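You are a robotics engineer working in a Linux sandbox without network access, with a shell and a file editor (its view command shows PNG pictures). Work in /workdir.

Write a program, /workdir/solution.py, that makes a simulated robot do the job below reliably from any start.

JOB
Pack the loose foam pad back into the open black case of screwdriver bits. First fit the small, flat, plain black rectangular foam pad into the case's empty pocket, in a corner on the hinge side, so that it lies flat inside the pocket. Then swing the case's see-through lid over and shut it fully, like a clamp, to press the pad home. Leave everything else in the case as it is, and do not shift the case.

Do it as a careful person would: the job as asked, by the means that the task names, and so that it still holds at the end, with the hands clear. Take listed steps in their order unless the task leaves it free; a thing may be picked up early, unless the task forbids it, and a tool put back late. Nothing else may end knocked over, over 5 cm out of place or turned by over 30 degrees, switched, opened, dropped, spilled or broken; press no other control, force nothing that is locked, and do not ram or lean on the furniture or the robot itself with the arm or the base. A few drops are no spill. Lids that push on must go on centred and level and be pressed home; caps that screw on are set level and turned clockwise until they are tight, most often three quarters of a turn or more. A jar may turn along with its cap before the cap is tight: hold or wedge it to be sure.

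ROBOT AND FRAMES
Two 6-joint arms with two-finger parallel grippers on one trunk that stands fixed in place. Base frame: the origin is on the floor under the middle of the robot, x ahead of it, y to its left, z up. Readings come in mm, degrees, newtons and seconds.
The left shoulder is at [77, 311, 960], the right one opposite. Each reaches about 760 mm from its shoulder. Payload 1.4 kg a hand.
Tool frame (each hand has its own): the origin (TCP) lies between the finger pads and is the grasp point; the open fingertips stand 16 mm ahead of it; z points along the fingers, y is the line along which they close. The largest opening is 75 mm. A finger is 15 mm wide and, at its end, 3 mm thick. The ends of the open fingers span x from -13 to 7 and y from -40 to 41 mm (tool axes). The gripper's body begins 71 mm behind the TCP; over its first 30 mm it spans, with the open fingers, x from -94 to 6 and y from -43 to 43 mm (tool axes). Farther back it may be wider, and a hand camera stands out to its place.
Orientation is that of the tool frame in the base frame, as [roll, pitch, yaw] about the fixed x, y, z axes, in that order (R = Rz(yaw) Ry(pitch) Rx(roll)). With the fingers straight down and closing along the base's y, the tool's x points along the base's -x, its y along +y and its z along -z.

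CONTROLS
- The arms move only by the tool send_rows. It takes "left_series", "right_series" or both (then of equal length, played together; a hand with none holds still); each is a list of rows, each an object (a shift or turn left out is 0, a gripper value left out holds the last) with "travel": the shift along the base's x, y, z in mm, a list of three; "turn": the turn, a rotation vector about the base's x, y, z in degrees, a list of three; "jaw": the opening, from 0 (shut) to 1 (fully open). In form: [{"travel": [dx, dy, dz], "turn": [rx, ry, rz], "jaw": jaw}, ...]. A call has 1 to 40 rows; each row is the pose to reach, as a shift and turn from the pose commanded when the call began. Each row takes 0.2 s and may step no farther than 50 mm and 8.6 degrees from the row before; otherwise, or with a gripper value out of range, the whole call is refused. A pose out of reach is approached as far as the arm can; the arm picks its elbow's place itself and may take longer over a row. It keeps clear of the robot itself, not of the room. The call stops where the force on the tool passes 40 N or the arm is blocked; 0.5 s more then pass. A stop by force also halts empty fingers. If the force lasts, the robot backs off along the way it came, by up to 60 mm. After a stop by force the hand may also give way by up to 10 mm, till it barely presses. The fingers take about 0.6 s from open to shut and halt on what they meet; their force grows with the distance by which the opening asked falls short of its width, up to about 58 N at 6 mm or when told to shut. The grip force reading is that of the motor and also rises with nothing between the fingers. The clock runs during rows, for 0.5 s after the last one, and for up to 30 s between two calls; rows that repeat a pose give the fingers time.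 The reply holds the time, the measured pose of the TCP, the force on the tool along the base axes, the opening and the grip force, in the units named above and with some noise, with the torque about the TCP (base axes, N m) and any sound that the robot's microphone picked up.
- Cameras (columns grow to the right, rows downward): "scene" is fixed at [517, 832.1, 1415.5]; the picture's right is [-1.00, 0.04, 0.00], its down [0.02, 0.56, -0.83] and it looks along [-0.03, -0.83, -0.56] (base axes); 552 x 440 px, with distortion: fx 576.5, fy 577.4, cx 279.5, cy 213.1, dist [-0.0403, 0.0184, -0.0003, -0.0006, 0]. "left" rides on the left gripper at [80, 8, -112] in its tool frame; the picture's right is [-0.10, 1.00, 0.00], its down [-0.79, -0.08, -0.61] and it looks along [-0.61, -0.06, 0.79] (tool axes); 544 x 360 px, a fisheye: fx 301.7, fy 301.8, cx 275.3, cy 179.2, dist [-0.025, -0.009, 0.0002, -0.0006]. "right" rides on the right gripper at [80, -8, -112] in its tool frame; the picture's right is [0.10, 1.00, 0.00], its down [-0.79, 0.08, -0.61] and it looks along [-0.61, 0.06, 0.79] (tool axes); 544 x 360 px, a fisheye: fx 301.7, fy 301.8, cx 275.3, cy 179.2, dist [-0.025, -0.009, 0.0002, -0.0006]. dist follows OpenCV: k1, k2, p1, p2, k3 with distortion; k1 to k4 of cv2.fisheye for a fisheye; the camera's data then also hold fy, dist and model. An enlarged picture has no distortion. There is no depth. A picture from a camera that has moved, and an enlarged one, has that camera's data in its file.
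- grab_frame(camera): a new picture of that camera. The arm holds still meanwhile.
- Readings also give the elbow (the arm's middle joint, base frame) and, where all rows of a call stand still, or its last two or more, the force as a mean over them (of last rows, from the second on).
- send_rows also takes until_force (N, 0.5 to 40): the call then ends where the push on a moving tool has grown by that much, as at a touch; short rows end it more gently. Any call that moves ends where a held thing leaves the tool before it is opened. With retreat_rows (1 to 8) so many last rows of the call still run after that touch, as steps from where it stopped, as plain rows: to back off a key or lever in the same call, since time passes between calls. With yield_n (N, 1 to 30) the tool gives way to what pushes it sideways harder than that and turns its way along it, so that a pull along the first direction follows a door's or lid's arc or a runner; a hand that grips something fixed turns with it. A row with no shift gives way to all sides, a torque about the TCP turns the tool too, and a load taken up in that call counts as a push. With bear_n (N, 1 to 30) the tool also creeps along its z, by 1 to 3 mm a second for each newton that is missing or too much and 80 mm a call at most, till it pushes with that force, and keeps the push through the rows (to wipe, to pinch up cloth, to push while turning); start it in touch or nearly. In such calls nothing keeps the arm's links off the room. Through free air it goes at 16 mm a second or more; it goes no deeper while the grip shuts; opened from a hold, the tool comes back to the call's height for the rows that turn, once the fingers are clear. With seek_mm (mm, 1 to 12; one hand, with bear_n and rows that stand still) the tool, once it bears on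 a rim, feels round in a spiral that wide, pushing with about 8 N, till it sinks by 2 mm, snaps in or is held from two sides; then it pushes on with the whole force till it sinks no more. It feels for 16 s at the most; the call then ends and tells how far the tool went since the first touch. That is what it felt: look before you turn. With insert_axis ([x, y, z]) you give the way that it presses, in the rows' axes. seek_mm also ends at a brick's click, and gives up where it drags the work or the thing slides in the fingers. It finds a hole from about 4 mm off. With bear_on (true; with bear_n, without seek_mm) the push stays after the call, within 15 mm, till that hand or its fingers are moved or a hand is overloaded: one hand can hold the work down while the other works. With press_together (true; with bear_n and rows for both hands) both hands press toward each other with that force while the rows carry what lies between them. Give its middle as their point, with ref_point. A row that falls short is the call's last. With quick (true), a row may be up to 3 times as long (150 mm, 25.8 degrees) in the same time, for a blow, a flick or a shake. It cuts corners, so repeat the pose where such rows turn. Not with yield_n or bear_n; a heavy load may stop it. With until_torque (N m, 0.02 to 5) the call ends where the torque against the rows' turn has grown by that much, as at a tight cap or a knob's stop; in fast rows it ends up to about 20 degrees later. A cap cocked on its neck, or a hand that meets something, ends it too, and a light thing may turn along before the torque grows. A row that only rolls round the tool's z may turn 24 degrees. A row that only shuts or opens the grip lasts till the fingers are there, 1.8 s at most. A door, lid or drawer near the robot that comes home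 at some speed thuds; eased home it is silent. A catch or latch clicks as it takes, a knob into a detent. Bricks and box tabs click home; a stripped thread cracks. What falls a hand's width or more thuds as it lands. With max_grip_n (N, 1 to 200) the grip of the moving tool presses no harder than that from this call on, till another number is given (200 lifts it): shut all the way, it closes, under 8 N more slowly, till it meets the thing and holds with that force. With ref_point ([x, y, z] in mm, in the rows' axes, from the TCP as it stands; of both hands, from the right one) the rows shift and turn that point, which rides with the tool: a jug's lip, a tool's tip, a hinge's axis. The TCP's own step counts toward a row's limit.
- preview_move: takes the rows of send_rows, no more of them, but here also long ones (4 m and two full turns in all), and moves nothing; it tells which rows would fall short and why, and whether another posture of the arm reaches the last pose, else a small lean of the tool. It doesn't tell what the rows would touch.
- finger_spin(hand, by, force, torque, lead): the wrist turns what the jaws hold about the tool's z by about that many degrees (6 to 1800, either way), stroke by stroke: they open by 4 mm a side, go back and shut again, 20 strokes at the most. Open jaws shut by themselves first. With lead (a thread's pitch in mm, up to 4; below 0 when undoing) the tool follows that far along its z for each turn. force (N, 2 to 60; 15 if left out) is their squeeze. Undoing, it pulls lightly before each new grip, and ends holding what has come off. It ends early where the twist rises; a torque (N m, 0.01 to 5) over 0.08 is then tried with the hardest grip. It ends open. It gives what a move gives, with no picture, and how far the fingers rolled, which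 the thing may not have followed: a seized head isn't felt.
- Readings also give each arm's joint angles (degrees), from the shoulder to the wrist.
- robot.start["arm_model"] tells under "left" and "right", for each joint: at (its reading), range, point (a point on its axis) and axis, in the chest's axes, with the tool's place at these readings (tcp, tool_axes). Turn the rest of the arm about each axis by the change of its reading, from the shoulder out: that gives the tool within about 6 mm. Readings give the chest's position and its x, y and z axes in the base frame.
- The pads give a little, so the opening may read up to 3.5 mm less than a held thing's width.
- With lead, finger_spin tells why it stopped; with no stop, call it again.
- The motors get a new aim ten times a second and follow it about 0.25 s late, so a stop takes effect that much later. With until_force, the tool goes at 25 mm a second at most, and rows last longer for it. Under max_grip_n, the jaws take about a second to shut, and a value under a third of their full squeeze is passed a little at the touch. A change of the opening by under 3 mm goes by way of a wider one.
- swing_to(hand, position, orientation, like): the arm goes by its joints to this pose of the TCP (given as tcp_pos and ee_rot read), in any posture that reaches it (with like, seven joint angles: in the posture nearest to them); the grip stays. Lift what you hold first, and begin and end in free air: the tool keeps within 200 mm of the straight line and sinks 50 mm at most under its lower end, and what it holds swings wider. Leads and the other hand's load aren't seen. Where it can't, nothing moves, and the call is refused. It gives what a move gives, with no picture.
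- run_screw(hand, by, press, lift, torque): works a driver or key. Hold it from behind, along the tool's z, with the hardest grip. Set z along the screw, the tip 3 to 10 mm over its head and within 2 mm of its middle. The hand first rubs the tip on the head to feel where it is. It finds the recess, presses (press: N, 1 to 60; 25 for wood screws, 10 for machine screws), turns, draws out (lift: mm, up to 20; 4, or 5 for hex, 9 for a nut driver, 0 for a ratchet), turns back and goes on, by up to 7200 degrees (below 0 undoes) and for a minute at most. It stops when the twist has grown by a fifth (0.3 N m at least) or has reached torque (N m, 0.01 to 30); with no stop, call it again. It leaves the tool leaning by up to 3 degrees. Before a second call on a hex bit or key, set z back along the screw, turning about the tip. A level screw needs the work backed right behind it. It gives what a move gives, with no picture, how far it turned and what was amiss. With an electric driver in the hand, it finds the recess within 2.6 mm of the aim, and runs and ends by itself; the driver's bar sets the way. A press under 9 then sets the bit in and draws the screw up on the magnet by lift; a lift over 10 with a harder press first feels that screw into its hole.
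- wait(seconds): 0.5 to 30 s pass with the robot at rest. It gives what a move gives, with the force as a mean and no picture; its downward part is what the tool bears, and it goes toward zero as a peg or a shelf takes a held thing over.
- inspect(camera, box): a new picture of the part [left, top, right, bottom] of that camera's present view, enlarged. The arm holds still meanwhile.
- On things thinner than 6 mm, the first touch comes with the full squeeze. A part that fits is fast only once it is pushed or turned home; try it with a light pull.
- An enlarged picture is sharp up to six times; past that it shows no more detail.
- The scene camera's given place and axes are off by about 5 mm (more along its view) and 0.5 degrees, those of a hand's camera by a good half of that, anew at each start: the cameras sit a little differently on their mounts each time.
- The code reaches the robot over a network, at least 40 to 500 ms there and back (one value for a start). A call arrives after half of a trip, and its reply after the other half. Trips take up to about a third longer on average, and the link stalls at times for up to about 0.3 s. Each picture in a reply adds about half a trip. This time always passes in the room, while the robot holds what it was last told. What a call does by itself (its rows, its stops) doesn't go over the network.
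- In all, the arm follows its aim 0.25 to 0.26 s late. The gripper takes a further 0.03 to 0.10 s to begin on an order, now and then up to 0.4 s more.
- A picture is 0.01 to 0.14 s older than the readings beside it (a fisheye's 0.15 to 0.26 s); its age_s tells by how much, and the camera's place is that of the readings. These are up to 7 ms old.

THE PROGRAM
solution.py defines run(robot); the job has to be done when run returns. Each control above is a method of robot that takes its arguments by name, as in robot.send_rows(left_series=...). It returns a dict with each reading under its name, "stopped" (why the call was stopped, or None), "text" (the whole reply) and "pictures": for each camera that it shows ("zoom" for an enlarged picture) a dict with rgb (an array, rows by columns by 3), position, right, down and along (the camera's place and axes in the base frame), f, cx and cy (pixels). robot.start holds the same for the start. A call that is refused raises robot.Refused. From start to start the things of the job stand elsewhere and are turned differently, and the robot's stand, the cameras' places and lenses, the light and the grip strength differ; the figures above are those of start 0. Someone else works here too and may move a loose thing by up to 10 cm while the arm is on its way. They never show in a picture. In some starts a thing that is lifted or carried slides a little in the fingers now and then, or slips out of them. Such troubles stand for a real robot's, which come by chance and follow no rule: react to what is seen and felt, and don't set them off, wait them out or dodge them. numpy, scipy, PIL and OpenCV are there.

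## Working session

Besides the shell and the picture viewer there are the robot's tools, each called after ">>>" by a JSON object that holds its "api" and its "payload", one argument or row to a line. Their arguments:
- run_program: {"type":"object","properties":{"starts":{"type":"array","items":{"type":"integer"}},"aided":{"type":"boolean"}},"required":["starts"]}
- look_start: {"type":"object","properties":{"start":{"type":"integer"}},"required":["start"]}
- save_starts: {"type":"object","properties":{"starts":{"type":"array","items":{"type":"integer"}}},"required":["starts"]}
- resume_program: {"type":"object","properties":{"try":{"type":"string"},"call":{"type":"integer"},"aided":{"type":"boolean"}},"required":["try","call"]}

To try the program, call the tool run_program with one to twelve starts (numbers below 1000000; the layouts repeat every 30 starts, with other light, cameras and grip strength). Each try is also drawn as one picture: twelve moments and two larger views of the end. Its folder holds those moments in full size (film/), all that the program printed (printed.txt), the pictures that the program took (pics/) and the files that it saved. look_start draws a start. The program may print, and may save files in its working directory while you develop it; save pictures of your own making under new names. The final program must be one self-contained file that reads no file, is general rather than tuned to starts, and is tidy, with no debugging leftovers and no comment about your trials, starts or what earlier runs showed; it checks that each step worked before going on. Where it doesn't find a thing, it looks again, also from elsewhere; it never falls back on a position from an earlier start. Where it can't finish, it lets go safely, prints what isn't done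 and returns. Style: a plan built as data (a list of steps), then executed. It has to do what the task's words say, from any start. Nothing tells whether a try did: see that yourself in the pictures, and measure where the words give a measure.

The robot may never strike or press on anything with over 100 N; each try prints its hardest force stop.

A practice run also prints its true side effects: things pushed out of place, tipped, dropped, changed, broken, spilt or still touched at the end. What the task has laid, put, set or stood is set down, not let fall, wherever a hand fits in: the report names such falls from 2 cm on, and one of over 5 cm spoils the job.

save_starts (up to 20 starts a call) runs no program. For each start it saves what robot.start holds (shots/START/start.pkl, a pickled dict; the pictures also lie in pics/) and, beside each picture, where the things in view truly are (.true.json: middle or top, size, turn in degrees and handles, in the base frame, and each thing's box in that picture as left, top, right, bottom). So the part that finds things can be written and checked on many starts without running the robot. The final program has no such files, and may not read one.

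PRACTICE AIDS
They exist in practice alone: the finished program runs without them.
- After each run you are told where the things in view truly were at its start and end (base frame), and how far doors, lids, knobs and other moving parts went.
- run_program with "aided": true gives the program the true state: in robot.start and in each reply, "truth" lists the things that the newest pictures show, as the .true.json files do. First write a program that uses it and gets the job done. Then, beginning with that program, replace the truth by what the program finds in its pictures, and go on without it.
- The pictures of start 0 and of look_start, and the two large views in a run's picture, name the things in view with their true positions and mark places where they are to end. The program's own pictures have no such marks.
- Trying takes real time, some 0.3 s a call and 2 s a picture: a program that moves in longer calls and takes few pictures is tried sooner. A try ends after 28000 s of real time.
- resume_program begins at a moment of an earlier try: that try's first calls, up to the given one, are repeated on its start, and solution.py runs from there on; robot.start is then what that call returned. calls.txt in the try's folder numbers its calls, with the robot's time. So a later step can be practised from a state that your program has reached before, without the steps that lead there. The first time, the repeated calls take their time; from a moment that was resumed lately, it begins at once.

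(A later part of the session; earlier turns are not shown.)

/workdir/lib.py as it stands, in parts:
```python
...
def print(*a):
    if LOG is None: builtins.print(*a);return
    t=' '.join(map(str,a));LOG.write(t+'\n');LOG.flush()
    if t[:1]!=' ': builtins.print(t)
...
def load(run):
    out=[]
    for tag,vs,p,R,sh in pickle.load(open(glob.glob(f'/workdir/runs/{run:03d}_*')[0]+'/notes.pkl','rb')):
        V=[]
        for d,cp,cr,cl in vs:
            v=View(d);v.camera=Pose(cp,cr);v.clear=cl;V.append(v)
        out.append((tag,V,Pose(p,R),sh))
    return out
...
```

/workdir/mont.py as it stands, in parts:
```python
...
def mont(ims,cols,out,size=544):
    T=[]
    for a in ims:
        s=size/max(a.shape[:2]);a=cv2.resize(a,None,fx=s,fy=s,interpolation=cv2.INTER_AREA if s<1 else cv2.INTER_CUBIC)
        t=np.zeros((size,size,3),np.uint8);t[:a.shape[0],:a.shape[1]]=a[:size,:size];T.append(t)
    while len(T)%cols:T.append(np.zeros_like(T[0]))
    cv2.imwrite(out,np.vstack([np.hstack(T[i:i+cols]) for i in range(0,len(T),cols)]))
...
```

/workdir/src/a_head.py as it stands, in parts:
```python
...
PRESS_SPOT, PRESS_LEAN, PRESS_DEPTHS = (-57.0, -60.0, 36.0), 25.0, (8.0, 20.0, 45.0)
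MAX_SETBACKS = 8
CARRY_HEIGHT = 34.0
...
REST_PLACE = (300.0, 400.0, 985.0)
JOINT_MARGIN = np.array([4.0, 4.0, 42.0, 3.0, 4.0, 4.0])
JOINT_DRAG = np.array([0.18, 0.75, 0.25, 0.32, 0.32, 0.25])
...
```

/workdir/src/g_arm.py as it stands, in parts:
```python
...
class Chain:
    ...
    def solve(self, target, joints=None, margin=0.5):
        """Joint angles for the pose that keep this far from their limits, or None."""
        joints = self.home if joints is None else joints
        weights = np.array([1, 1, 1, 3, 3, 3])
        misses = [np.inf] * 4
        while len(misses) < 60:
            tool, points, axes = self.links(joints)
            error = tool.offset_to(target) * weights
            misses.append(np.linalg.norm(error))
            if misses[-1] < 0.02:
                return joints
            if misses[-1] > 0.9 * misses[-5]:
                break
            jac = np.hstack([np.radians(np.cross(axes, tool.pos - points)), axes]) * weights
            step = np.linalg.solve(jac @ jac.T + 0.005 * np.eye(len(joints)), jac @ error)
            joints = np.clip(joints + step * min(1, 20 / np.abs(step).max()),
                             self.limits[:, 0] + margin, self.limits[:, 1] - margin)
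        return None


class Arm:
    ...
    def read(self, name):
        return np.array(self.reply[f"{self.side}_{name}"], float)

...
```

```bash
cd /workdir && cat src/j_job.py; cat lib.py; cat solution.py; cat summ.py show.py
```

```text
# ---------------------------------------------------------------- what is known

class Job:
    """The arms, and where the things were last seen."""

    def __init__(self, robot):
        self.robot = robot
        self.arms = [Arm(robot, side) for side in ("right", "left")]
        self.arm = None                 # the arm that is out of its rest
        self.case = self.pad = None     # the pad's pose is where it last lay
        self.held = None                # the pad in the tool's frame, while it is gripped
        self.lean, self.direct = 0, False
        self.lid_angle, self.latched = LID_OPEN, False

    def room(self, arm):
        """The clearance of the hand, and of what it holds, as a function of its pose."""
        body = hand_points(arm.gap)
        if arm is self.arm and self.held is not None:
            body = np.vstack([body, self.held(pad_corners())])
        return lambda pose: np.inf if self.case is None else clearance(pose, body, self.case, self.lid_angle)

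    def go(self, target, stride=35.0):
        travel(self.arm, target, self.room(self.arm), stride)

    def rise(self, height):
        self.arm.move(self.arm.pose.shifted(height * UP), stride=10)

    def use(self, arm):
        """Puts this arm to work and sends the other to its rest."""
        for other in self.arms:
            if other is not arm and np.linalg.norm(other.pose.pos - other.rest.pos) > 30:
                travel(other, other.rest, self.room(other))
        self.arm = arm

    def sights(self):
        """Ever new looks over the table: the scene camera's, then those of each hand."""
        yield Sight(self.robot, "scene")
        self.use(None)
        yield Sight(self.robot, "scene")
        for arm in self.arms:
            self.use(arm)
            for place in LOOKOUTS:
                self.go(Pose(np.multiply(place, [1, arm.outward, 1]), pointing(0, 15)))
                yield HandSight(arm)

    def search(self, spot, name):
        for sight in self.sights():
            pose = spot(sight, WORK_AREA)
            if pose is not None:
                return pose
        raise Unfinished(f"no camera shows the {name}")

    def carrying(self, x, y, z):
        """The tool's pose that brings the held pad's underside to this place of the case."""
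        return pad_at(self.case, x, y, z) @ self.held.inverse()

    def pad_in_case(self, tool):
        """The held pad's underside in the case's frame, for this pose of the tool."""
        return self.case.inverse() @ tool @ self.held @ Pose(-PAD_HALF[2] * UP)

    @property
    def overhang(self):
        """How far the held pad reaches below the fingertips."""
        return self.held.inverse()(TIP_CORNER)[2] + PAD_HALF[2]

    @property
    def gripping(self):
        return self.held is not None and abs(self.arm.gap - 2 * PAD_HALF[1]) < 4


def require(condition, trouble):
    if not condition:
        raise Unfinished(trouble)


def track_pad(sight, pad):
    """The pad near where it is expected, against the bare table."""
    view = sight.enlarge(pad(pad_corners()), 8)
    pad, share = fit_pose([view], pad_outline, pad, [4, 4, 4, 3, 3, 3], [6, 4, 3, 2, 1.5, 1, 0.6, 0.5])
    note("track pad", [view], pad_outline, pad, share)
    require(share > 0.7, "the pad is not where it should be")
    return pad


def check_grip(job):
    """Measures how the pad sits in the fingers; gives the picture with the pad masked out."""
    require(job.gripping, "the fingers do not hold the pad")
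    sight = HandSight(job.arm)
    pad = track_pad(sight, sight.tool @ job.held)
    job.held = sight.tool.inverse() @ pad
    error = (grip_pose(Pose(), job.lean) @ job.held)
    trace("grip along %.1f height %.1f cant %.1f gap %.1f force %.1f" % (error.pos[0], job.overhang, error.slant, job.arm.gap, job.arm.read("finger_force")))
    require(abs(error.pos[0]) < 6 and error.slant < 6 and 2.5 < job.overhang < 8.5,
            "the pad sits badly in the fingers")
    sight.covers.append(pad(pad_corners()))
    return sight


def measure_case(job, sight):
    """Finds the case in a hand camera's picture, near where it is thought to be."""
    case = match_case(sight, [job.case.shifted(shift) for shift in grid([0, -11, 11], [0, -11, 11], [0])])
    require(case is not None, "the hand camera does not show the case")
    job.case = job.arm.level(case, job.case.heading)
    trace("case", job.case.pos, "skew", turn_vector(job.arm.skew))


def track_case(job):
    """Measures the case anew from over the pocket, and how far a held pad has slid down."""
    sight = HandSight(job.arm)
    shown = job.case(grid(CASE_X, [-25, CASE_Y[1]], [0, RIM_Z]))
    if job.held is not None:
        require(job.gripping, "the pad has slipped out")
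        shown = np.vstack([shown, (sight.tool @ job.held)(pad_corners())])
    views = [sight.wide, sight.enlarge(shown, 3)]
    if job.held is not None:
        if job.pad_in_case(sight.tool).pos[2] > POCKET_MOUTH[2]:
            job.held = job.held @ Pose(pad_slide(views[1], sight.tool @ job.held) * UP)
        for view in views:
            view.hide((sight.tool @ job.held)(pad_corners()), 1.5)
    case, share = fit_pose(views, case_details, job.case, [3, 3, 3, 2, 2, 2],
                           [4, 3, 2, 1.5, 1, 0.7, 0.7], CASE_MIDDLE)
    note("track case", views, case_details, case, share)
    require(share > 0.6, "the hand camera has lost the case")
    job.case = job.arm.level(case, job.case.heading)
    compare(job)


def pad_slide(view, pad):
    """How far the held pad has moved up or down, by its far edge against the lid."""
    edges = pad_outline(pad.inverse()(view.camera.pos))
    edges = edges[(edges[:, 0] > 0) & (np.abs(edges[:, 1]) < 11)]
    slide = edge_offset(view, edges, pad, 5) / edges[:, 8].mean()
    trace("slide %.2f" % slide)
    return slide if abs(slide) > 0.8 else 0.0


def lid_gap(job):
    """How far the lid's front edge stands over the rim, or NaN if the lid is not down."""
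    view = HandSight(job.arm).enlarge(job.case(grid(CASE_X[:1], CASE_Y, [0, RIM_Z])), 15)
    case, share = fit_pose([view], case_front, job.case, [12, 12, 4, 2, 2, 4], [14, 10, 6, 4, 2, 1],
                           (CASE_X[0], HINGE[1], 0))
    note("front", [view], case_front, case, share)
    require(share > 0.6, "the hand camera does not show the case's front")
    edge = line_edge([CASE_X[0], HINGE[1] - 38, RIM_Z], [CASE_X[0], HINGE[1] + 38, RIM_Z], UP, 0.7, 0.3)
    ray = unit(case(edge[:, :3]).mean(0) - view.camera.pos)
    gap = edge_offset(view, edge, case, 7) / np.hypot(*ray[:2])
    note("lid gap %.1f" % gap, [view], lambda eye: edge, case, share)
    job.case = job.arm.level(case, job.case.heading)
    return gap


def lay_down(job, place):
    """Sets the held pad down on the table."""
    job.go(grip_pose(place, job.lean, up=15), stride=12)
    job.arm.move(grip_pose(place, job.lean, up=job.overhang - TIP_HEIGHT - 1), stride=4)
    job.pad = place


def let_go(job):
    """Frees the hand without dropping anything, and lifts it clear."""
    if job.gripping:
        lay_down(job, job.pad)
        job.arm.set_gap(APPROACH_GAP)
    job.held = None
    if job.arm is not None and job.arm.pose.pos[2] < TABLE_Z + 60:
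        job.rise(40)


# ---------------------------------------------------------------- steps

def find_case(job):
    if job.arm is not None:
        withdraw(job)
    job.case = on_table(job.search(spot_case, "case"), 0)


def find_pad(job):
    job.pad = on_table(job.search(spot_pad, "pad"), PAD_HALF[2])


def reach_for_pad(job):
    """Takes the hand that suits best to the pad, and follows if the pad has been moved."""
    for _ in range(4):
        arm, job.lean, pad, job.direct = choose_grip(job.arms, job.pad, job.case)
        trace("grip", arm.side, job.lean, job.direct)
        job.use(arm)
        job.go(grip_pose(pad, job.lean, *PAD_VIEW))
        arm.set_gap(APPROACH_GAP)
        measure_mount(arm)
        seen = spot_pad(HandSight(arm), around(pad, 130))
        require(seen is not None, "the hand camera does not show the pad")
        seen = arm.level(seen)
        job.pad = seen if seen.rot[:, 0] @ pad.rot[:, 0] > 0 else seen @ Pose(rot=turn(z=180))
        change = pad.offset_to(job.pad)
        if np.linalg.norm(change[:2]) < 30 and abs(change[5]) < 12:
            return
    raise Unfinished("the pad keeps moving")


def grip_pad(job):
    """Grips the pad by its upper half, so that the lower half can enter the pocket."""
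    arm = job.arm

    def miss(tool):
        return np.abs(tool.offset_to(grip_pose(job.pad, job.lean)) / [2.5, 2, 0.8, 1.5, 1.5, 2]).max()

    arm.move(grip_pose(job.pad, job.lean, up=18), stride=12)
    measure_mount(arm)
    for _ in range(4):
        job.pad = arm.level(track_pad(HandSight(arm), job.pad))
        if miss(arm.pose) < 1.2:
            break
        arm.settle(grip_pose(job.pad, job.lean), miss)
    job.case.pos[2] = job.pad.pos[2] - PAD_HALF[2]
    job.held = arm.pose.inverse() @ job.pad
    arm.set_gap(0)
    check_grip(job)


def bring_pad(job):
    """Carries the pad low over the table to beside the case, and measures both from there."""
    require(job.gripping, "the pad has slipped out")
    job.rise(max(0, CARRY_HEIGHT - job.pad_in_case(job.arm.pose).pos[2]))
    require(job.gripping, "the pad has slipped out")
    if not job.direct:
        lay_down(job, pad_at(job.case, *RELAY_PLACE))
        raise Unfinished("the pad needs another grip to reach the pocket")
    job.go(job.carrying(*BESIDE_CASE), stride=12)
    measure_case(job, check_grip(job))


def lower_pad(job):
    """Lines the pad up over the pocket and lowers it till the fingertips are just over the rim."""
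    arm = job.arm

    def height(tool):
        return job.pad_in_case(tool).pos[2] - POCKET_MOUTH[2]

    def miss(tool):
        pad = job.pad_in_case(tool)
        landing = pad.pos + height(tool) * job.case.rot.T @ arm.sinking()[0]
        return max(np.abs(landing - POCKET_MOUTH).max() / 0.8,
                   abs(height(tool) - HOVER) / 2.5, abs(pad.heading) / 1.2)

    for place in ((-20, 35, CARRY_HEIGHT), (0, 0, CARRY_HEIGHT)):
        require(arm.move(job.carrying(*place), stride=8), "the hand was stopped on its way")
        track_case(job)
    for _ in range(4):
        for _ in range(6):
            arm.settle(job.carrying(*POCKET_MOUTH).shifted(-HOVER * arm.sinking()[0]), miss)
            track_case(job)
            trace("miss %.2f" % miss(arm.pose))
            if miss(arm.pose) < 1.3:
                break
        for _ in range(2):
            arm.sink(height(arm.pose) + job.overhang - 0.5)
            track_case(job)
            trace("overhang %.1f sunk %.1f" % (job.overhang, -height(arm.pose)))
            if height(arm.pose) < -1.8:
                return
        arm.sink(-HOVER - 2)
    raise Unfinished("the pad does not enter the pocket")


def release_pad(job):
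    job.arm.set_gap(RELEASE_GAP)
    job.held = None
    job.arm.sink(-12)


def seat_pad(job):
    """Touches the pad with the shut fingertips: it lies flat if they get down to its top."""
    arm = job.arm

    def tips_at(height):
        return fingertips_at(job.case, [-2, 0, height], job.lean)

    arm.move(tips_at(45), stride=8)
    track_case(job)
    arm.set_gap(0)
    arm.move(tips_at(SEATED_Z + 8), tips_at(SEATED_Z - 7), stride=3)
    track_case(job)
    height = (job.case.inverse() @ arm.pose)(TIP_CORNER)[2]
    trace("seat tips at", (job.case.inverse() @ arm.pose)(TIP_CORNER))
    arm.move(tips_at(45), stride=6)
    require(abs(height - SEATED_Z) < 3, "the pad does not lie flat in the pocket")


def swing_lid(job):
    """Draws the lid over its hinge and lets it down on the near finger."""
    let_go(job)
    arm, lean = choose_lid_hand(job.arms, job.case)
    trace("lid", arm.side, lean)
    job.use(arm)
    job.go(lid_entry(job.case, lean)[0].shifted(job.case.rot @ LID_VIEW))
    arm.set_gap(MAX_GAP)
    measure_mount(arm)
    measure_case(job, HandSight(arm))
    sweep, gaps = lid_sweep(job.case, lean)
    require(arm.move(*lid_entry(job.case, lean), stride=10), "the hand was stopped at the lid")
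    peek(job, "behind")
    require(arm.move(sweep[0], stride=4) and arm.follow(sweep, gaps), "the lid does not swing")
    peek(job, "swept")
    arm.move(sweep[-1].shifted(job.case.rot @ [-50, 0, 0]), stride=3)
    job.lid_angle, job.latched = 0, "click" in arm.reply["text"]
    job.rise(30)


def shut_lid(job):
    """Sees that the lid has latched; if not, presses its front edge home, harder each time."""
    arm = job.arm

    def tips_over(height):
        return fingertips_at(job.case, np.add(PRESS_SPOT, height * UP), PRESS_LEAN)

    job.go(tips_over(40))
    arm.set_gap(0)
    gap = lid_gap(job)
    if np.isnan(gap):
        job.lid_angle = LID_OPEN
        raise Unfinished("the lid has not come down")
    for depth in PRESS_DEPTHS:
        if job.latched and gap < 2.5:
            return
        arm.move(tips_over(4 + max(gap, 0)), stride=8)
        arm.move(tips_over(-depth), stride=3)
        peek(job, "pressed")
        arm.follow(tips_over(-depth).way_to(tips_over(40), 8))
        job.latched, gap = True, lid_gap(job)
    require(gap < 2.5, "the lid does not shut fully")


def withdraw(job):
    let_go(job)
    job.use(None)


# ---------------------------------------------------------------- plan

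Step = namedtuple("Step", "aim action back_to")

PLAN = [
    Step("find the case", find_case, back_to=find_case),
    Step("find the pad", find_pad, back_to=find_pad),
    Step("reach for the pad", reach_for_pad, back_to=find_case),
    Step("grip the pad", grip_pad, back_to=find_case),
    Step("bring the pad to the case", bring_pad, back_to=find_case),
    Step("lower the pad into the pocket", lower_pad, back_to=bring_pad),
    Step("let go of the pad", release_pad, back_to=release_pad),
    Step("see that the pad lies flat", seat_pad, back_to=find_case),
    Step("swing the lid over", swing_lid, back_to=swing_lid),
    Step("shut the lid fully", shut_lid, back_to=swing_lid),
    Step("take the hands away", withdraw, back_to=withdraw),
]


def run(robot):
    job = Job(robot)
    actions = [step.action for step in PLAN]
    index = setbacks = 0
    while index < len(PLAN) and setbacks <= MAX_SETBACKS:
        step = PLAN[index]
        trace("==", step.aim)
        try:
            step.action(job)
            index += 1
        except (Unfinished, robot.Refused) as trouble:
            print(f"{step.aim}: {trouble}")
            index, setbacks = actions.index(step.back_to), setbacks + 1
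    if index < len(PLAN):
        print("Not done:", "; ".join(step.aim for step in PLAN[index:-1]))
        try:
            withdraw(job)
        except (Unfinished, robot.Refused) as trouble:
            print(f"The hands could not be taken away: {trouble}")
import glob,pickle,json,os,sys
exec(''.join(open(f).read() for f in sorted(glob.glob('/workdir/src/*.py'))))
from mont import *
np.set_printoptions(precision=2,suppress=True,linewidth=200)
def draw(view,items,g=.6,reach=1.):
    a=br(view.rgb,g);a[view.clear==0]=a[view.clear==0]*np.array([1,.85,.85])
    for outline,pose in items:
        P,A,F,S=find_edges(view,outline(pose.inverse()(view.camera.pos)),pose,reach)
        for u,f,s in zip(view.pixels(P),F,S):
            cv2.circle(a,tuple(int(x) for x in u*16),16,(0,0,255) if np.isnan(f) else (0,255,0) if abs(f)<2*s+.15 else (0,200,255),-1,cv2.LINE_AA,4)
    return a
def tool_of(r,h): return Pose(r[h+'_tcp_pos'],turn(*r[h+'_ee_rot']))
NOTES=[]
import builtins
LOG=None
def print(*a):
    if LOG is None: builtins.print(*a);return
    t=' '.join(map(str,a));LOG.write(t+'\n');LOG.flush()
    if t[:1]!=' ': builtins.print(t)
def note(tag,views,outline,pose,share):
    print(' ',tag,'pos',pose.pos,'rot',turn_vector(turn(z=-pose.heading)@pose.rot)[:2],'hd %.1f share %.2f'%(pose.heading,share))
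    NOTES.append((tag,[(v.data,v.camera.pos,v.camera.rot,v.clear.copy()) for v in views],pose.pos,pose.rot,share))
    for k,v in enumerate(views):
        a=draw(v,[(outline,pose)]);cv2.putText(a,'%d %s %.2f'%(len(NOTES)-1,tag,share),(4,16),0,.55,(255,0,255),2)
        cv2.imwrite('n%03d_%d.jpg'%(len(NOTES)-1,k),a,[cv2.IMWRITE_JPEG_QUALITY,92])
def dump():
    pickle.dump(NOTES,open('notes.pkl','wb'))
def load(run):
    out=[]
    for tag,vs,p,R,sh in pickle.load(open(glob.glob(f'/workdir/runs/{run:03d}_*')[0]+'/notes.pkl','rb')):
        V=[]
        for d,cp,cr,cl in vs:
            v=View(d);v.camera=Pose(cp,cr);v.clear=cl;V.append(v)
        out.append((tag,V,Pose(p,R),sh))
    return out
def truth(rep,name):
    for t in rep.get('truth',[]):
        if t['name']==name: return t
def trace(*a): print('   ',*a)

def POCKET(robot): return np.array(truth(robot.start,'bit case pocket')['top'])
def compare(job):
    if 'truth' not in job.robot.start: return
    r=job.robot.wait(seconds=.5) if False else job.robot.last
    tp=truth(r,'foam pad')
    if job.held is not None:
        rel=job.pad_in_case(job.arm.pose)
        print('  >> rel',rel.pos,turn_vector(rel.rot),'true',tp and (np.array(tp['centre'])-POCKET(job.robot)-[0,0,1.5],tp['yaw'],tp['tilt']))
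    else: print('  >> true pad',tp and (np.array(tp['centre'])-POCKET(job.robot)-[0,0,1.5],tp['yaw'],tp['tilt']))
def peek(job,tag):
    if 'truth' not in job.robot.start: return
    s=HandSight(job.arm);r=job.robot.last
    note(tag,[s.wide],case_details,job.case,0)
    l=truth(job.robot.last,'bit case lid')
    print('  >> lid',tag,l and (l['now'],l['pivot']),'tip',(job.case.inverse()@job.arm.pose)(TIP_CORNER),job.arm.read('contact_force'),job.arm.reply['stopped'])
class Spy:
    def __init__(s,robot): s._r=robot;s.start=robot.start;s.Refused=robot.Refused;s.last=robot.start
    def __getattr__(s,n):
        f=getattr(s._r,n)
        def g(**k):
            r=s.last=f(**k)
            odd=[x for x in r['text'].split('\n') if any(w in x.lower() for w in('sound','heard','click','thud','reach','left the','slip','pressed'))]
            if r.get('stopped') or odd: print('  !!',n,r.get('stopped'),[x for x in odd if 'stopped' not in x],'t',r['t'],[(r[h+'_tcp_pos'],r[h+'_finger_gap']) for h in('left','right') if h+'_series' in k],truth(r,'foam pad'))
            return r
        return g
from PIL import Image
def pic(p):
    d=json.load(open(p+'.json'));d['rgb']=np.array(Image.open(p+'.png').convert('RGB'));return d
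def loadn(run,start):
    out=[]
    for tag,vs,p,R,sh in pickle.load(open(f'/workdir/runs/{run:03d}_start{start}/notes.pkl','rb')):
        V=[]
        for d,cp,cr,cl in vs:
            v=View(d);v.camera=Pose(cp,cr);v.clear=cl;V.append(v)
        out.append((tag,V,Pose(p,R),sh))
    return out
def wide_of(run,start,v):
    """fisheye picture that goes with an enlarged view"""
    best=min(glob.glob(f'/workdir/runs/{run:03d}_start{start}/pics/*_[lr]*[0-9a-z]t.json'),key=lambda f:np.linalg.norm(np.array(json.load(open(f))['position'])-v.data['position']))
    w=View(pic(best[:-5]));w.camera=v.camera@View(v.data).camera.inverse()@w.camera
    return w
import sys;sys.path.insert(0,'/workdir')
import lib
def run(robot):
    lib.LOG=open('log.txt','w')
    try: lib.run(lib.Spy(robot))
    finally: lib.dump()
import sys,glob,re
pat=sys.argv[2] if len(sys.argv)>2 else r'!!|^\w|grip |sunk|seat|lid gap|>> lid|case \[|lid (right|left)|resync'
for d in sorted(glob.glob('runs/%03d_*'%int(sys.argv[1])),key=lambda d:int(d.split('start')[1])):
    out=[]
    for l in open(d+'/log.txt'):
        if re.search(pat,l) and '==' not in l:
            l=re.sub(r'\s+',' ',l.replace('array','')).strip();l=re.sub(r'(lid gap \S+) pos.*',r'\1',l);l=re.sub(r'\] tip.*|\) tip.*','',l)
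            l=re.sub(r"!! send_rows None \['heard: click'\].*",'click',l).replace('; the commanded pose is now the measured one','')
            out.append(l[:230])
    print('#',d.split('_')[1],' | '.join(out))
import sys,glob,cv2,pickle
from mont import mont
ims=[]
size=int(sys.argv[1])
for spec in sys.argv[2:]:
    run,start,tags=spec.split(':')
    d='runs/%03d_start%s'%(int(run),start)
    N=[n[0] for n in pickle.load(open(d+'/notes.pkl','rb'))]
    for t in tags.split(','):
        if t[0].isdigit():
            x,_,y=t.partition('-');sel=range(int(x),int(y or x)+1)
        else: sel=[i for i,n in enumerate(N) if n.startswith(t)]
        for i in sel: ims+=[cv2.imread(f) for f in sorted(glob.glob(d+'/n%03d_*.jpg'%i))[-1:]]
mont(ims,min(len(ims),max(1,1640//size)),'pics/a.png',size)
```

```bash
cd /workdir && python - <<'E'
import re
p='src/a_head.py';s=open(p).read()
s=s.replace("JOINT_MARGIN = np.array([4.0, 4.0, 42.0, 3.0, 4.0, 4.0])","JOINT_MARGIN = np.array([[4.0, 4.0, 42.0, 3.0, 4.0, 4.0], [4.0, 4.0, 6.0, 3.0, 4.0, 4.0]])")
s=s.replace("MAX_SETBACKS = 8","SHUT_GAP = 4.0\nMAX_SETBACKS = 8")
open(p,'w').write(s)
p='src/g_arm.py';s=open(p).read()
s=s.replace("""        joints = self.home if joints is None else joints
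        weights""","""        joints = self.home if joints is None else joints
        low, high = self.limits.T + np.multiply([[1], [-1]], margin)
        weights""")
s=s.replace("""            joints = np.clip(joints + step * min(1, 20 / np.abs(step).max()),
                             self.limits[:, 0] + margin, self.limits[:, 1] - margin)""","""            joints = np.clip(joints + step * min(1, 20 / np.abs(step).max()), low, high)""")
open(p,'w').write(s)
p='src/j_job.py';s=open(p).read()
s=s.replace("gap < 2.5","gap < SHUT_GAP")
open(p,'w').write(s)
E
grep -v '>>' runs/021_start2/log.txt | head -40; cat t21.py | head -30; python - <<'E'
import pickle
s=pickle.load(open('/workdir/shots/3/start.pkl','rb'))
print(s['arm_model']['left']['range'],s['arm_model']['right']['range'])
E
```

```text
    == find the case
  spot case pos [536.57 -36.05 718.85] rot [0.74 0.04] hd 0.3 share 0.92
    == find the pad
  spot pad pos [550.21 222.2  742.02] rot [-0.75  0.15] hd 136.8 share 0.93
    == reach for the pad
    grip left 32 True
    travel right 0.0 0.0 9
    travel left 0.0 0.0 10
  fingers pos [520.6  250.79 797.88] rot [-172.92    0.03] hd 137.4 share 0.54
reach for the pad: the hand camera does not show the pad
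    == find the case
    travel left 0.0 0.0 11
  spot case pos [536.58 -36.06 718.86] rot [0.74 0.03] hd 0.3 share 0.92
    == find the pad
  spot pad pos [530.99 290.97 742.17] rot [-0.58  0.12] hd 137.4 share 0.93
    == reach for the pad
    grip left 32 True
    travel left 0.0 0.0 10
  fingers pos [498.46 318.89 795.34] rot [-172.7     0.21] hd 137.8 share 0.64
  spot pad pos [534.83 310.02 721.48] rot [2.46 1.43] hd 136.5 share 0.99
    == grip the pad
  fingers pos [531.63 319.14 754.93] rot [172.79   0.12] hd 136.5 share 0.64
  track pad pos [536.24 315.5  722.24] rot [ 0.1  -0.01] hd -43.2 share 1.00
    settle [-0.59 -0.29 -0.34 -0.01  0.02  0.09]
  track pad pos [535.98 314.77 722.15] rot [-0.27 -0.01] hd -43.2 share 0.99
  track pad pos [537.2  314.77 723.04] rot [-0.33  1.02] hd -43.6 share 1.00
    grip along -0.0 height 4.4 cant 1.2 gap 30.2 force 13.2
    == bring the pad to the case
    travel left 0.0 0.0 26
  track pad pos [485.84  33.97 756.63] rot [0.02 0.06] hd 0.2 share 1.00
    grip along -0.2 height 4.4 cant 1.1 gap 30.2 force 13.9
  spot case pos [539.55 -36.19 708.99] rot [2.31 2.12] hd -1.3 share 0.91
    case [543.76 -36.98 714.08] skew [ 0.58 -2.82  1.7 ]
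    == lower the pad into the pocket
    slide 0.03
  track case pos [543.31 -36.46 714.91] rot [-0.33  0.38] hd 0.4 share 0.77
    slide 0.06
  track case pos [543.06 -35.82 715.75] rot [ 0.07 -0.21] hd 0.5 share 0.91
    settle [-0.86  0.83 -3.46  0.17  0.1   0.03]
    settle [-0.16 -0.87  0.14 -0.   -0.    0.02]
from lib import *
class R: pass
robot=R();robot.start=pickle.load(open('shots/0/start.pkl','rb'))
arms=[Arm(robot,'right'),Arm(robot,'left')]
for x in (492,542,592):
  for y in (-90,-40,10):
    case=Pose([x+5,y+5,715]);a,l=choose_lid_hand(arms,case)
    P=lid_entry(case,l);v=P[0].shifted(LID_VIEW)
    print(x,y,a.side,l,[int(a.solve(p)[2]) for p in [v]+P+[fingertips_at(case,np.add(PRESS_SPOT,[0,0,40]),25)]],clearance(v,hand_points(75),case))
[[-148.0, 173.0], [-88.0, 118.0], [0.0, 0.0], [2.0, 175.0], [-88.0, 88.0], [2.0, 178.0], [-118.0, 118.0]] [[-148.0, 173.0], [-88.0, 118.0], [0.0, 0.0], [2.0, 175.0], [-88.0, 88.0], [2.0, 178.0], [-118.0, 118.0]]
```

```bash
cd /workdir && ls runs/021_start2/pics | head -30; head -20 runs/021_start2/calls.txt; cat mont.py
```

```text
000_left.json
000_left.png
000_right.json
000_right.png
000_scene.json
000_scene.png
001_scene.json
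001_scene.png
002_zoom.json
002_zoom.png
003_scene.json
003_scene.png
004_zoom.json
004_zoom.png
011_left.json
011_left.png
012_zoom.json
012_zoom.png
013_left.json
013_left.png
016_scene.json
016_scene.png
017_zoom.json
017_zoom.png
018_scene.json
018_scene.png
019_zoom.json
019_zoom.png
024_left.json
024_left.png
1 0.3 s grab_frame
2 3.6 s inspect
3 4.0 s grab_frame
4 12.9 s inspect
5 15.9 s send_rows
6 18.7 s send_rows
7 19.6 s send_rows
8 21.9 s send_rows
9 22.1 s grab_frame
10 22.4 s inspect
11 22.9 s grab_frame
12 28.2 s send_rows
13 28.4 s grab_frame
14 31.5 s inspect
15 31.9 s grab_frame
16 40.2 s inspect
17 43.4 s send_rows
18 44.3 s send_rows
19 45.2 s send_rows
20 45.4 s grab_frame
import cv2,numpy as np
def br(a,g=.55): return np.ascontiguousarray((255*(a/255.)**g).astype(np.uint8)[...,::-1])
def mont(ims,cols,out,size=544):
    T=[]
    for a in ims:
        s=size/max(a.shape[:2]);a=cv2.resize(a,None,fx=s,fy=s,interpolation=cv2.INTER_AREA if s<1 else cv2.INTER_CUBIC)
        t=np.zeros((size,size,3),np.uint8);t[:a.shape[0],:a.shape[1]]=a[:size,:size];T.append(t)
    while len(T)%cols:T.append(np.zeros_like(T[0]))
    cv2.imwrite(out,np.vstack([np.hstack(T[i:i+cols]) for i in range(0,len(T),cols)]))
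def plot(series,w=800,h=210,title='',step=None):
    a=np.full((h,w,3),255,np.uint8);lo=min(np.nanmin(s) for s in series);hi=max(np.nanmax(s) for s in series);pad=(hi-lo)*.05+1e-9;lo-=pad;hi+=pad
    step=step or 10**np.floor(np.log10((hi-lo)/2))
    for y in np.arange(np.ceil(lo/step),hi/step)*step:
        v=int((hi-y)/(hi-lo)*h);cv2.line(a,(0,v),(w,v),(220,220,220));cv2.putText(a,'%g'%round(y,3),(0,v),0,.35,(0,0,0))
    for s,c in zip(series,[(200,80,0),(0,0,230),(0,150,0),(150,0,150)]):
        P=np.c_[np.linspace(25,w-5,len(s)),(hi-np.array(s))/(hi-lo)*h].astype(np.int32);cv2.polylines(a,[P],False,c,1,cv2.LINE_AA)
        for p in P: cv2.circle(a,tuple(map(int,p)),2,c,-1)
    cv2.putText(a,title,(30,12),0,.45,(0,0,0));cv2.rectangle(a,(0,0),(w-1,h-1),(0,0,0));return a
```

```bash
cd /workdir && python - <<'E'
from mont import *
ims=[cv2.imread('runs/021_start2/pics/'+n+'.png') for n in ('003_scene','013_left','018_scene')]
mont(ims,3,'pics/a.png')
E
```

```text
(no output)
```

View /workdir/pics/a.png

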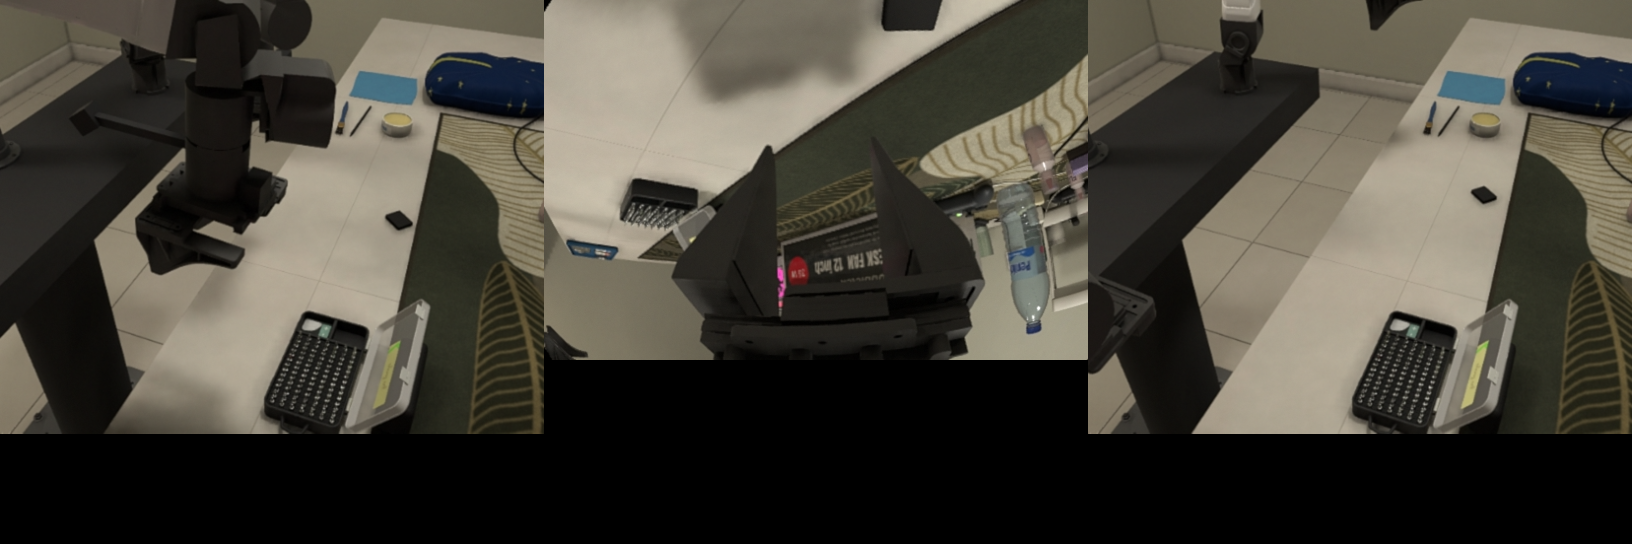

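>>> {"api": "run_program", "payload": {
  "starts": [3,7,9,10,12,13,14,15],
  "aided": true
}}

```text
start 3: the program ran to its end; ended at 180 s after 117 calls; force stops 0; side effects: none; picture: runs/022_start3/film.png
truly, at the start (base frame, mm): foam pad middle [485.0, 139.0, 724.0], turned 109.0 degrees; bit case pocket top [492.0, -90.0, 723.0], turned -90.0 degrees; bit case lid middle [557.0, -150.0, 778.0], turned to 123.8 degrees (shut 0.0, open 180.0); plastic spudger middle [360.0, 510.0, 722.0], turned -94.0 degrees; blue brush middle [320.0, 513.0, 723.0], turned -82.0 degrees; alcohol pad middle [440.0, 500.0, 734.0], turned -90.0 degrees; bit case middle [471.0, -160.0, 731.0], turned -90.0 degrees; small opening pick middle [440.0, -89.0, 733.0], turned -90.0 degrees; microfibre cloth middle [374.0, 698.0, 721.0]; bit magnetiser middle [447.0, -90.0, 727.0], turned -90.0 degrees; power adapter middle [575.0, -150.0, 749.0], turned 0.0 degrees; star pillow middle [613.0, 745.0, 755.0]
truly, at the end (base frame, mm): foam pad middle [491.0, -90.0, 727.0], turned 90.0 degrees; bit case pocket top [493.0, -90.0, 723.0], turned -90.0 degrees; bit case lid middle [469.0, -150.0, 753.0], turned to -0.0 degrees (shut 0.0, open 180.0); blue brush middle [320.0, 513.0, 723.0], turned -82.0 degrees; plastic spudger middle [360.0, 510.0, 722.0], turned -94.0 degrees; alcohol pad middle [440.0, 500.0, 734.0], turned -90.0 degrees; flat bit middle [433.0, -221.0, 737.0], turned -90.0 degrees; flat bit middle [433.0, -213.0, 737.0], turned -90.0 degrees; flat bit middle [445.0, -221.0, 737.0], turned -90.0 degrees; square bit middle [433.0, -205.0, 737.0], turned -90.0 degrees; flat bit middle [445.0, -213.0, 737.0], turned -90.0 degrees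; flat bit middle [457.0, -221.0, 737.0], turned -90.0 degrees; square bit middle [433.0, -197.0, 737.0], turned -90.0 degrees; square bit middle [445.0, -205.0, 737.0], turned -90.0 degrees; flat bit middle [457.0, -213.0, 737.0], turned -90.0 degrees; flat bit middle [470.0, -221.0, 737.0], turned -90.0 degrees
truly, parts that move: bit case lid turns from 0 (shut) to 180 (open) degrees: 123.8 at the start, -0 to 123.8 on the way, -0 at the end; near controller right stick turns from -22 (shut) to 22 (open) degrees: -0 at the start, -0 to -0 on the way, -0 at the end
grip the pad: the pad sits badly in the fingers

start 7: the program ran to its end; ended at 434 s after 331 calls; force stops 0; side effects: none; picture: runs/022_start7/film.png
truly, at the start (base frame, mm): foam pad middle [471.0, 242.0, 724.0], turned -127.0 degrees; bit case pocket top [492.0, -40.0, 723.0], turned -90.0 degrees; bit case lid middle [557.0, -100.0, 778.0], turned to 123.8 degrees (shut 0.0, open 180.0); bit case middle [471.0, -110.0, 731.0], turned -90.0 degrees; small opening pick middle [440.0, -39.0, 733.0], turned -90.0 degrees; bit magnetiser middle [447.0, -40.0, 727.0], turned -90.0 degrees; power adapter middle [575.0, -100.0, 749.0], turned 0.0 degrees
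truly, at the end (base frame, mm): foam pad middle [480.0, 310.0, 724.0], turned -134.0 degrees; bit case pocket top [492.0, -40.0, 723.0], turned -90.0 degrees; bit case lid middle [557.0, -100.0, 778.0], turned to 123.8 degrees (shut 0.0, open 180.0); blue brush middle [320.0, 563.0, 723.0], turned -82.0 degrees; plastic spudger middle [360.0, 560.0, 722.0], turned -94.0 degrees; alcohol pad middle [440.0, 550.0, 734.0], turned -90.0 degrees; flat bit middle [433.0, -171.0, 737.0], turned -90.0 degrees; flat bit middle [445.0, -171.0, 737.0], turned -90.0 degrees; flat bit middle [433.0, -163.0, 737.0], turned -90.0 degrees; flat bit middle [457.0, -171.0, 737.0], turned -90.0 degrees; flat bit middle [445.0, -163.0, 737.0], turned -90.0 degrees; square bit middle [433.0, -155.0, 737.0], turned -90.0 degrees; flat bit middle [457.0, -163.0, 737.0], turned -90.0 degrees; square bit middle [445.0, -155.0, 737.0], turned -90.0 degrees; flat bit middle [470.0, -171.0, 737.0], turned -90.0 degrees; square bit middle [433.0, -147.0, 737.0], turned -90.0 degrees
truly, parts that move: bit case lid turns from 0 (shut) to 180 (open) degrees: 123.8 at the start, 123.8 to 123.8 on the way, 123.8 at the end
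bring the pad to the case: the hand camera does not show the case
bring the pad to the case: the hand camera does not show the case
bring the pad to the case: the hand camera does not show the case
bring the pad to the case: the hand camera does not show the case
bring the pad to the case: the hand camera does not show the case
bring the pad to the case: the hand camera does not show the case
bring the pad to the case: the hand camera does not show the case
bring the pad to the case: the hand camera does not show the case
bring the pad to the case: the hand camera does not show the case
Not done: find the case; find the pad; reach for the pad; grip the pad; bring the pad to the case; lower the pad into the pocket; let go of the pad; see that the pad lies flat; swing the lid over; shut the lid fully

start 9: the program ran to its end; ended at 192 s after 140 calls; force stops 0; side effects: none; picture: runs/022_start9/film.png
truly, at the start (base frame, mm): foam pad middle [468.0, 124.0, 724.0], turned -86.0 degrees; bit case pocket top [542.0, -90.0, 723.0], turned -90.0 degrees; bit case lid middle [607.0, -150.0, 778.0], turned to 123.8 degrees (shut 0.0, open 180.0); blue brush middle [370.0, 513.0, 723.0], turned -82.0 degrees; plastic spudger middle [410.0, 510.0, 722.0], turned -94.0 degrees; alcohol pad middle [490.0, 500.0, 734.0], turned -90.0 degrees; microfibre cloth middle [424.0, 698.0, 721.0]; bit case middle [521.0, -160.0, 731.0], turned -90.0 degrees; small opening pick middle [490.0, -89.0, 733.0], turned -90.0 degrees; bit magnetiser middle [497.0, -90.0, 727.0], turned -90.0 degrees; power adapter middle [625.0, -150.0, 749.0], turned 0.0 degrees; star pillow middle [663.0, 745.0, 755.0]
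truly, at the end (base frame, mm): foam pad middle [542.0, -90.0, 727.0], turned -90.0 degrees; bit case pocket top [543.0, -90.0, 723.0], turned -90.0 degrees; bit case lid middle [519.0, -150.0, 753.0], turned to -0.0 degrees (shut 0.0, open 180.0); blue brush middle [370.0, 513.0, 723.0], turned -82.0 degrees; plastic spudger middle [410.0, 510.0, 722.0], turned -94.0 degrees; alcohol pad middle [490.0, 500.0, 734.0], turned -90.0 degrees; flat bit middle [483.0, -221.0, 737.0], turned -90.0 degrees; flat bit middle [483.0, -213.0, 737.0], turned -90.0 degrees; flat bit middle [495.0, -221.0, 737.0], turned -90.0 degrees; square bit middle [483.0, -205.0, 737.0], turned -90.0 degrees; flat bit middle [495.0, -213.0, 737.0], turned -90.0 degrees; square bit middle [483.0, -197.0, 737.0], turned -90.0 degrees; flat bit middle [508.0, -221.0, 737.0], turned -90.0 degrees; square bit middle [495.0, -205.0, 737.0], turned -90.0 degrees; square bit middle [483.0, -189.0, 737.0], turned -90.0 degrees; flat bit middle [508.0, -213.0, 737.0], turned -90.0 degrees
truly, parts that move: bit case lid turns from 0 (shut) to 180 (open) degrees: 123.8 at the start, -0 to 123.8 on the way, -0 at the end
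bring the pad to the case: the pad sits badly in the fingers
grip the pad: the pad sits badly in the fingers

start 10: the program ran to its end; ended at 149 s after 90 calls; force stops 0; side effects: none; picture: runs/022_start10/film.png
truly, at the start (base frame, mm): foam pad middle [553.0, 239.0, 724.0], turned -6.0 degrees; bit case pocket top [542.0, 10.0, 723.0], turned -90.0 degrees; bit case lid middle [607.0, -50.0, 778.0], turned to 123.8 degrees (shut 0.0, open 180.0); blue brush middle [370.0, 613.0, 723.0], turned -82.0 degrees; plastic spudger middle [410.0, 610.0, 722.0], turned -94.0 degrees; alcohol pad middle [490.0, 600.0, 734.0], turned -90.0 degrees; small opening pick middle [490.0, 11.0, 733.0], turned -90.0 degrees; bit magnetiser middle [497.0, 10.0, 727.0], turned -90.0 degrees; bit case middle [521.0, -60.0, 731.0], turned -90.0 degrees
truly, at the end (base frame, mm): foam pad middle [542.0, 9.0, 727.0], turned -90.0 degrees; bit case pocket top [543.0, 10.0, 723.0], turned -90.0 degrees; bit case lid middle [519.0, -50.0, 753.0], turned to -0.0 degrees (shut 0.0, open 180.0); blue brush middle [370.0, 613.0, 723.0], turned -82.0 degrees; plastic spudger middle [410.0, 610.0, 722.0], turned -94.0 degrees; alcohol pad middle [490.0, 600.0, 734.0], turned -90.0 degrees; flat bit middle [483.0, -121.0, 737.0], turned -90.0 degrees; flat bit middle [483.0, -113.0, 737.0], turned -90.0 degrees; flat bit middle [495.0, -121.0, 737.0], turned -90.0 degrees; square bit middle [483.0, -105.0, 737.0], turned -90.0 degrees; flat bit middle [495.0, -113.0, 737.0], turned -90.0 degrees; flat bit middle [507.0, -121.0, 737.0], turned -90.0 degrees; square bit middle [495.0, -105.0, 737.0], turned -90.0 degrees; square bit middle [483.0,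 -97.0, 737.0], turned -90.0 degrees; flat bit middle [507.0, -113.0, 737.0], turned -90.0 degrees; flat bit middle [520.0, -121.0, 737.0], turned -90.0 degrees
truly, parts that move: bit case lid turns from 0 (shut) to 180 (open) degrees: 123.8 at the start, -0 to 123.8 on the way, -0 at the end; near controller right stick turns from -22 (shut) to 22 (open) degrees: -0 at the start, -0 to -0 on the way, -0 at the end; near controller left stick turns from -22 (shut) to 22 (open) degrees: -0 at the start, -0 to -0 on the way, -0 at the end

start 12: the program ran to its end; ended at 300 s after 208 calls; force stops 0; side effects: none; picture: runs/022_start12/film.png
truly, at the start (base frame, mm): foam pad middle [490.0, 101.0, 724.0], turned 84.0 degrees; bit case pocket top [542.0, -90.0, 723.0], turned -90.0 degrees; bit case lid middle [607.0, -150.0, 778.0], turned to 123.8 degrees (shut 0.0, open 180.0); blue brush middle [370.0, 513.0, 723.0], turned -82.0 degrees; plastic spudger middle [410.0, 510.0, 722.0], turned -94.0 degrees; alcohol pad middle [490.0, 500.0, 734.0], turned -90.0 degrees; microfibre cloth middle [424.0, 698.0, 721.0]; small opening pick middle [490.0, -89.0, 733.0], turned -90.0 degrees; bit magnetiser middle [497.0, -90.0, 727.0], turned -90.0 degrees; bit case middle [521.0, -160.0, 731.0], turned -90.0 degrees; power adapter middle [625.0, -150.0, 749.0], turned 0.0 degrees; star pillow middle [663.0, 745.0, 755.0]
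truly, at the end (base frame, mm): foam pad middle [541.0, -91.0, 727.0], turned 90.0 degrees; bit case pocket top [542.0, -90.0, 723.0], turned -90.0 degrees; bit case lid middle [518.0, -150.0, 753.0], turned to -0.0 degrees (shut 0.0, open 180.0); blue brush middle [370.0, 513.0, 723.0], turned -82.0 degrees; plastic spudger middle [410.0, 510.0, 722.0], turned -94.0 degrees; alcohol pad middle [490.0, 500.0, 734.0], turned -90.0 degrees; flat bit middle [483.0, -221.0, 737.0], turned -90.0 degrees; flat bit middle [483.0, -213.0, 737.0], turned -90.0 degrees; flat bit middle [495.0, -221.0, 737.0], turned -90.0 degrees; square bit middle [483.0, -205.0, 737.0], turned -90.0 degrees; flat bit middle [495.0, -213.0, 737.0], turned -90.0 degrees; square bit middle [483.0, -197.0, 737.0], turned -90.0 degrees; flat bit middle [507.0, -221.0, 737.0], turned -90.0 degrees; square bit middle [495.0, -205.0, 737.0], turned -90.0 degrees; flat bit middle [507.0, -213.0, 737.0], turned -90.0 degrees; square bit middle [483.0, -189.0, 737.0], turned -90.0 degrees
truly, parts that move: bit case lid turns from 0 (shut) to 180 (open) degrees: 123.8 at the start, -0 to 123.9 on the way, -0 at the end
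grip the pad: the pad sits badly in the fingers
bring the pad to the case: the pad needs another grip to reach the pocket
grip the pad: the pad sits badly in the fingers

start 13: the program ran to its end; ended at 152 s after 118 calls; force stops 0; side effects: none; picture: runs/022_start13/film.png
truly, at the start (base frame, mm): foam pad middle [589.0, 187.0, 724.0], turned -49.0 degrees; bit case pocket top [592.0, 10.0, 723.0], turned -90.0 degrees; bit case lid middle [657.0, -50.0, 778.0], turned to 123.8 degrees (shut 0.0, open 180.0); bit case middle [571.0, -60.0, 731.0], turned -90.0 degrees; small opening pick middle [540.0, 11.0, 733.0], turned -90.0 degrees; bit magnetiser middle [547.0, 10.0, 727.0], turned -90.0 degrees; power adapter middle [675.0, -50.0, 749.0], turned 0.0 degrees
truly, at the end (base frame, mm): foam pad middle [596.0, 13.0, 727.0], turned -91.0 degrees; bit case pocket top [597.0, 14.0, 723.0], turned -91.0 degrees; bit case lid middle [573.0, -46.0, 753.0], turned to -0.0 degrees (shut 0.0, open 180.0); blue brush middle [420.0, 613.0, 723.0], turned -82.0 degrees; plastic spudger middle [460.0, 610.0, 722.0], turned -94.0 degrees; alcohol pad middle [540.0, 600.0, 734.0], turned -90.0 degrees; flat bit middle [536.0, -116.0, 737.0], turned -91.0 degrees; flat bit middle [536.0, -108.0, 737.0], turned -91.0 degrees; flat bit middle [548.0, -116.0, 737.0], turned -91.0 degrees
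truly, parts that move: bit case lid turns from 0 (shut) to 180 (open) degrees: 123.8 at the start, -0 to 124.5 on the way, -0 at the end; near controller right stick turns from -22 (shut) to 22 (open) degrees: -0 at the start, -0 to -0 on the way, -0 at the end; near controller left stick turns from -22 (shut) to 22 (open) degrees: -0 at the start, -0 to -0 on the way, -0 at the end
lower the pad into the pocket: the hand camera has lost the case

start 14: the program ran to its end; ended at 125 s after 86 calls; force stops 0; side effects: none; picture: runs/022_start14/film.png
truly, at the start (base frame, mm): foam pad middle [394.0, 152.0, 724.0], turned 153.0 degrees; bit case pocket top [492.0, -40.0, 723.0], turned -90.0 degrees; bit case lid middle [557.0, -100.0, 778.0], turned to 123.8 degrees (shut 0.0, open 180.0); blue brush middle [320.0, 563.0, 723.0], turned -82.0 degrees; plastic spudger middle [360.0, 560.0, 722.0], turned -94.0 degrees; alcohol pad middle [440.0, 550.0, 734.0], turned -90.0 degrees; bit case middle [471.0, -110.0, 731.0], turned -90.0 degrees; small opening pick middle [440.0, -39.0, 733.0], turned -90.0 degrees; bit magnetiser middle [447.0, -40.0, 727.0], turned -90.0 degrees; power adapter middle [575.0, -100.0, 749.0], turned 0.0 degrees; microfibre cloth middle [374.0, 748.0, 721.0]; star pillow middle [613.0, 795.0, 755.0]
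truly, at the end (base frame, mm): foam pad middle [492.0, -40.0, 727.0], turned 90.0 degrees; bit case pocket top [493.0, -40.0, 723.0], turned -90.0 degrees; bit case lid middle [469.0, -100.0, 753.0], turned to -0.0 degrees (shut 0.0, open 180.0); blue brush middle [320.0, 563.0, 723.0], turned -82.0 degrees; plastic spudger middle [360.0, 560.0, 722.0], turned -94.0 degrees; alcohol pad middle [440.0, 550.0, 734.0], turned -90.0 degrees; flat bit middle [433.0, -170.0, 737.0], turned -90.0 degrees; flat bit middle [445.0, -170.0, 737.0], turned -90.0 degrees; flat bit middle [433.0, -162.0, 737.0], turned -90.0 degrees; flat bit middle [445.0, -162.0, 737.0], turned -90.0 degrees; flat bit middle [458.0, -171.0, 737.0], turned -90.0 degrees; square bit middle [433.0, -154.0, 737.0], turned -90.0 degrees; flat bit middle [458.0, -163.0, 737.0], turned -90.0 degrees; square bit middle [445.0, -154.0, 737.0], turned -90.0 degrees; flat bit middle [470.0, -171.0, 737.0], turned -90.0 degrees; square bit middle [433.0, -146.0, 737.0], turned -90.0 degrees
truly, parts that move: bit case lid turns from 0 (shut) to 180 (open) degrees: 123.8 at the start, -0 to 123.9 on the way, -0 at the end

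start 15: the program ran to its end; ended at 114 s after 109 calls; force stops 0; side effects: none; picture: runs/022_start15/film.png
truly, at the start (base frame, mm): foam pad middle [552.0, 183.0, 724.0], turned -80.0 degrees; bit case pocket top [542.0, 10.0, 723.0], turned -90.0 degrees; bit case lid middle [607.0, -50.0, 778.0], turned to 123.8 degrees (shut 0.0, open 180.0); blue brush middle [370.0, 613.0, 723.0], turned -82.0 degrees; plastic spudger middle [410.0, 610.0, 722.0], turned -94.0 degrees; alcohol pad middle [490.0, 600.0, 734.0], turned -90.0 degrees; bit case middle [521.0, -60.0, 731.0], turned -90.0 degrees; small opening pick middle [490.0, 11.0, 733.0], turned -90.0 degrees; bit magnetiser middle [497.0, 10.0, 727.0], turned -90.0 degrees; power adapter middle [625.0, -50.0, 749.0], turned 0.0 degrees; microfibre cloth middle [424.0, 798.0, 721.0]
truly, at the end (base frame, mm): foam pad middle [552.0, 184.0, 724.0], turned -82.0 degrees; bit case pocket top [542.0, 11.0, 723.0], turned -90.0 degrees; bit case lid middle [606.0, -49.0, 778.0], turned to 124.0 degrees (shut 0.0, open 180.0); blue brush middle [370.0, 613.0, 723.0], turned -82.0 degrees; plastic spudger middle [410.0, 610.0, 722.0], turned -94.0 degrees; alcohol pad middle [490.0, 600.0, 734.0], turned -90.0 degrees; flat bit middle [483.0, -120.0, 737.0], turned -90.0 degrees; flat bit middle [483.0, -112.0, 737.0], turned -90.0 degrees; flat bit middle [495.0, -120.0, 737.0], turned -90.0 degrees; solid state drive middle [470.0, -700.0, 727.0], turned -92.0 degrees; flat bit middle [495.0, -112.0, 737.0], turned -90.0 degrees; square bit middle [483.0, -104.0, 737.0], turned -90.0 degrees; flat bit middle [507.0, -120.0, 737.0], turned -90.0 degrees; laptop battery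 middle [380.0, -740.0, 728.0], turned -89.0 degrees; square bit middle [495.0, -104.0, 737.0], turned -90.0 degrees; square bit middle [483.0, -96.0, 737.0], turned -90.0 degrees
truly, parts that move: bit case lid turns from 0 (shut) to 180 (open) degrees: 123.8 at the start, 123.8 to 124 on the way, 124 at the end
lower the pad into the pocket: the hand camera has lost the case
lower the pad into the pocket: the hand camera has lost the case
lower the pad into the pocket: the left arm cannot reach [543.  16. 771.]
lower the pad into the pocket: the left arm cannot reach [543.  16. 772.]
lower the pad into the pocket: the left arm cannot reach [543.  16. 771.]
lower the pad into the pocket: the left arm cannot reach [543.  15. 771.]
lower the pad into the pocket: the left arm cannot reach [543.  15. 772.]
lower the pad into the pocket: the left arm cannot reach [543.  15. 771.]
lower the pad into the pocket: the left arm cannot reach [543.  15. 771.]
Not done: bring the pad to the case; lower the pad into the pocket; let go of the pad; see that the pad lies flat; swing the lid over; shut the lid fully
```

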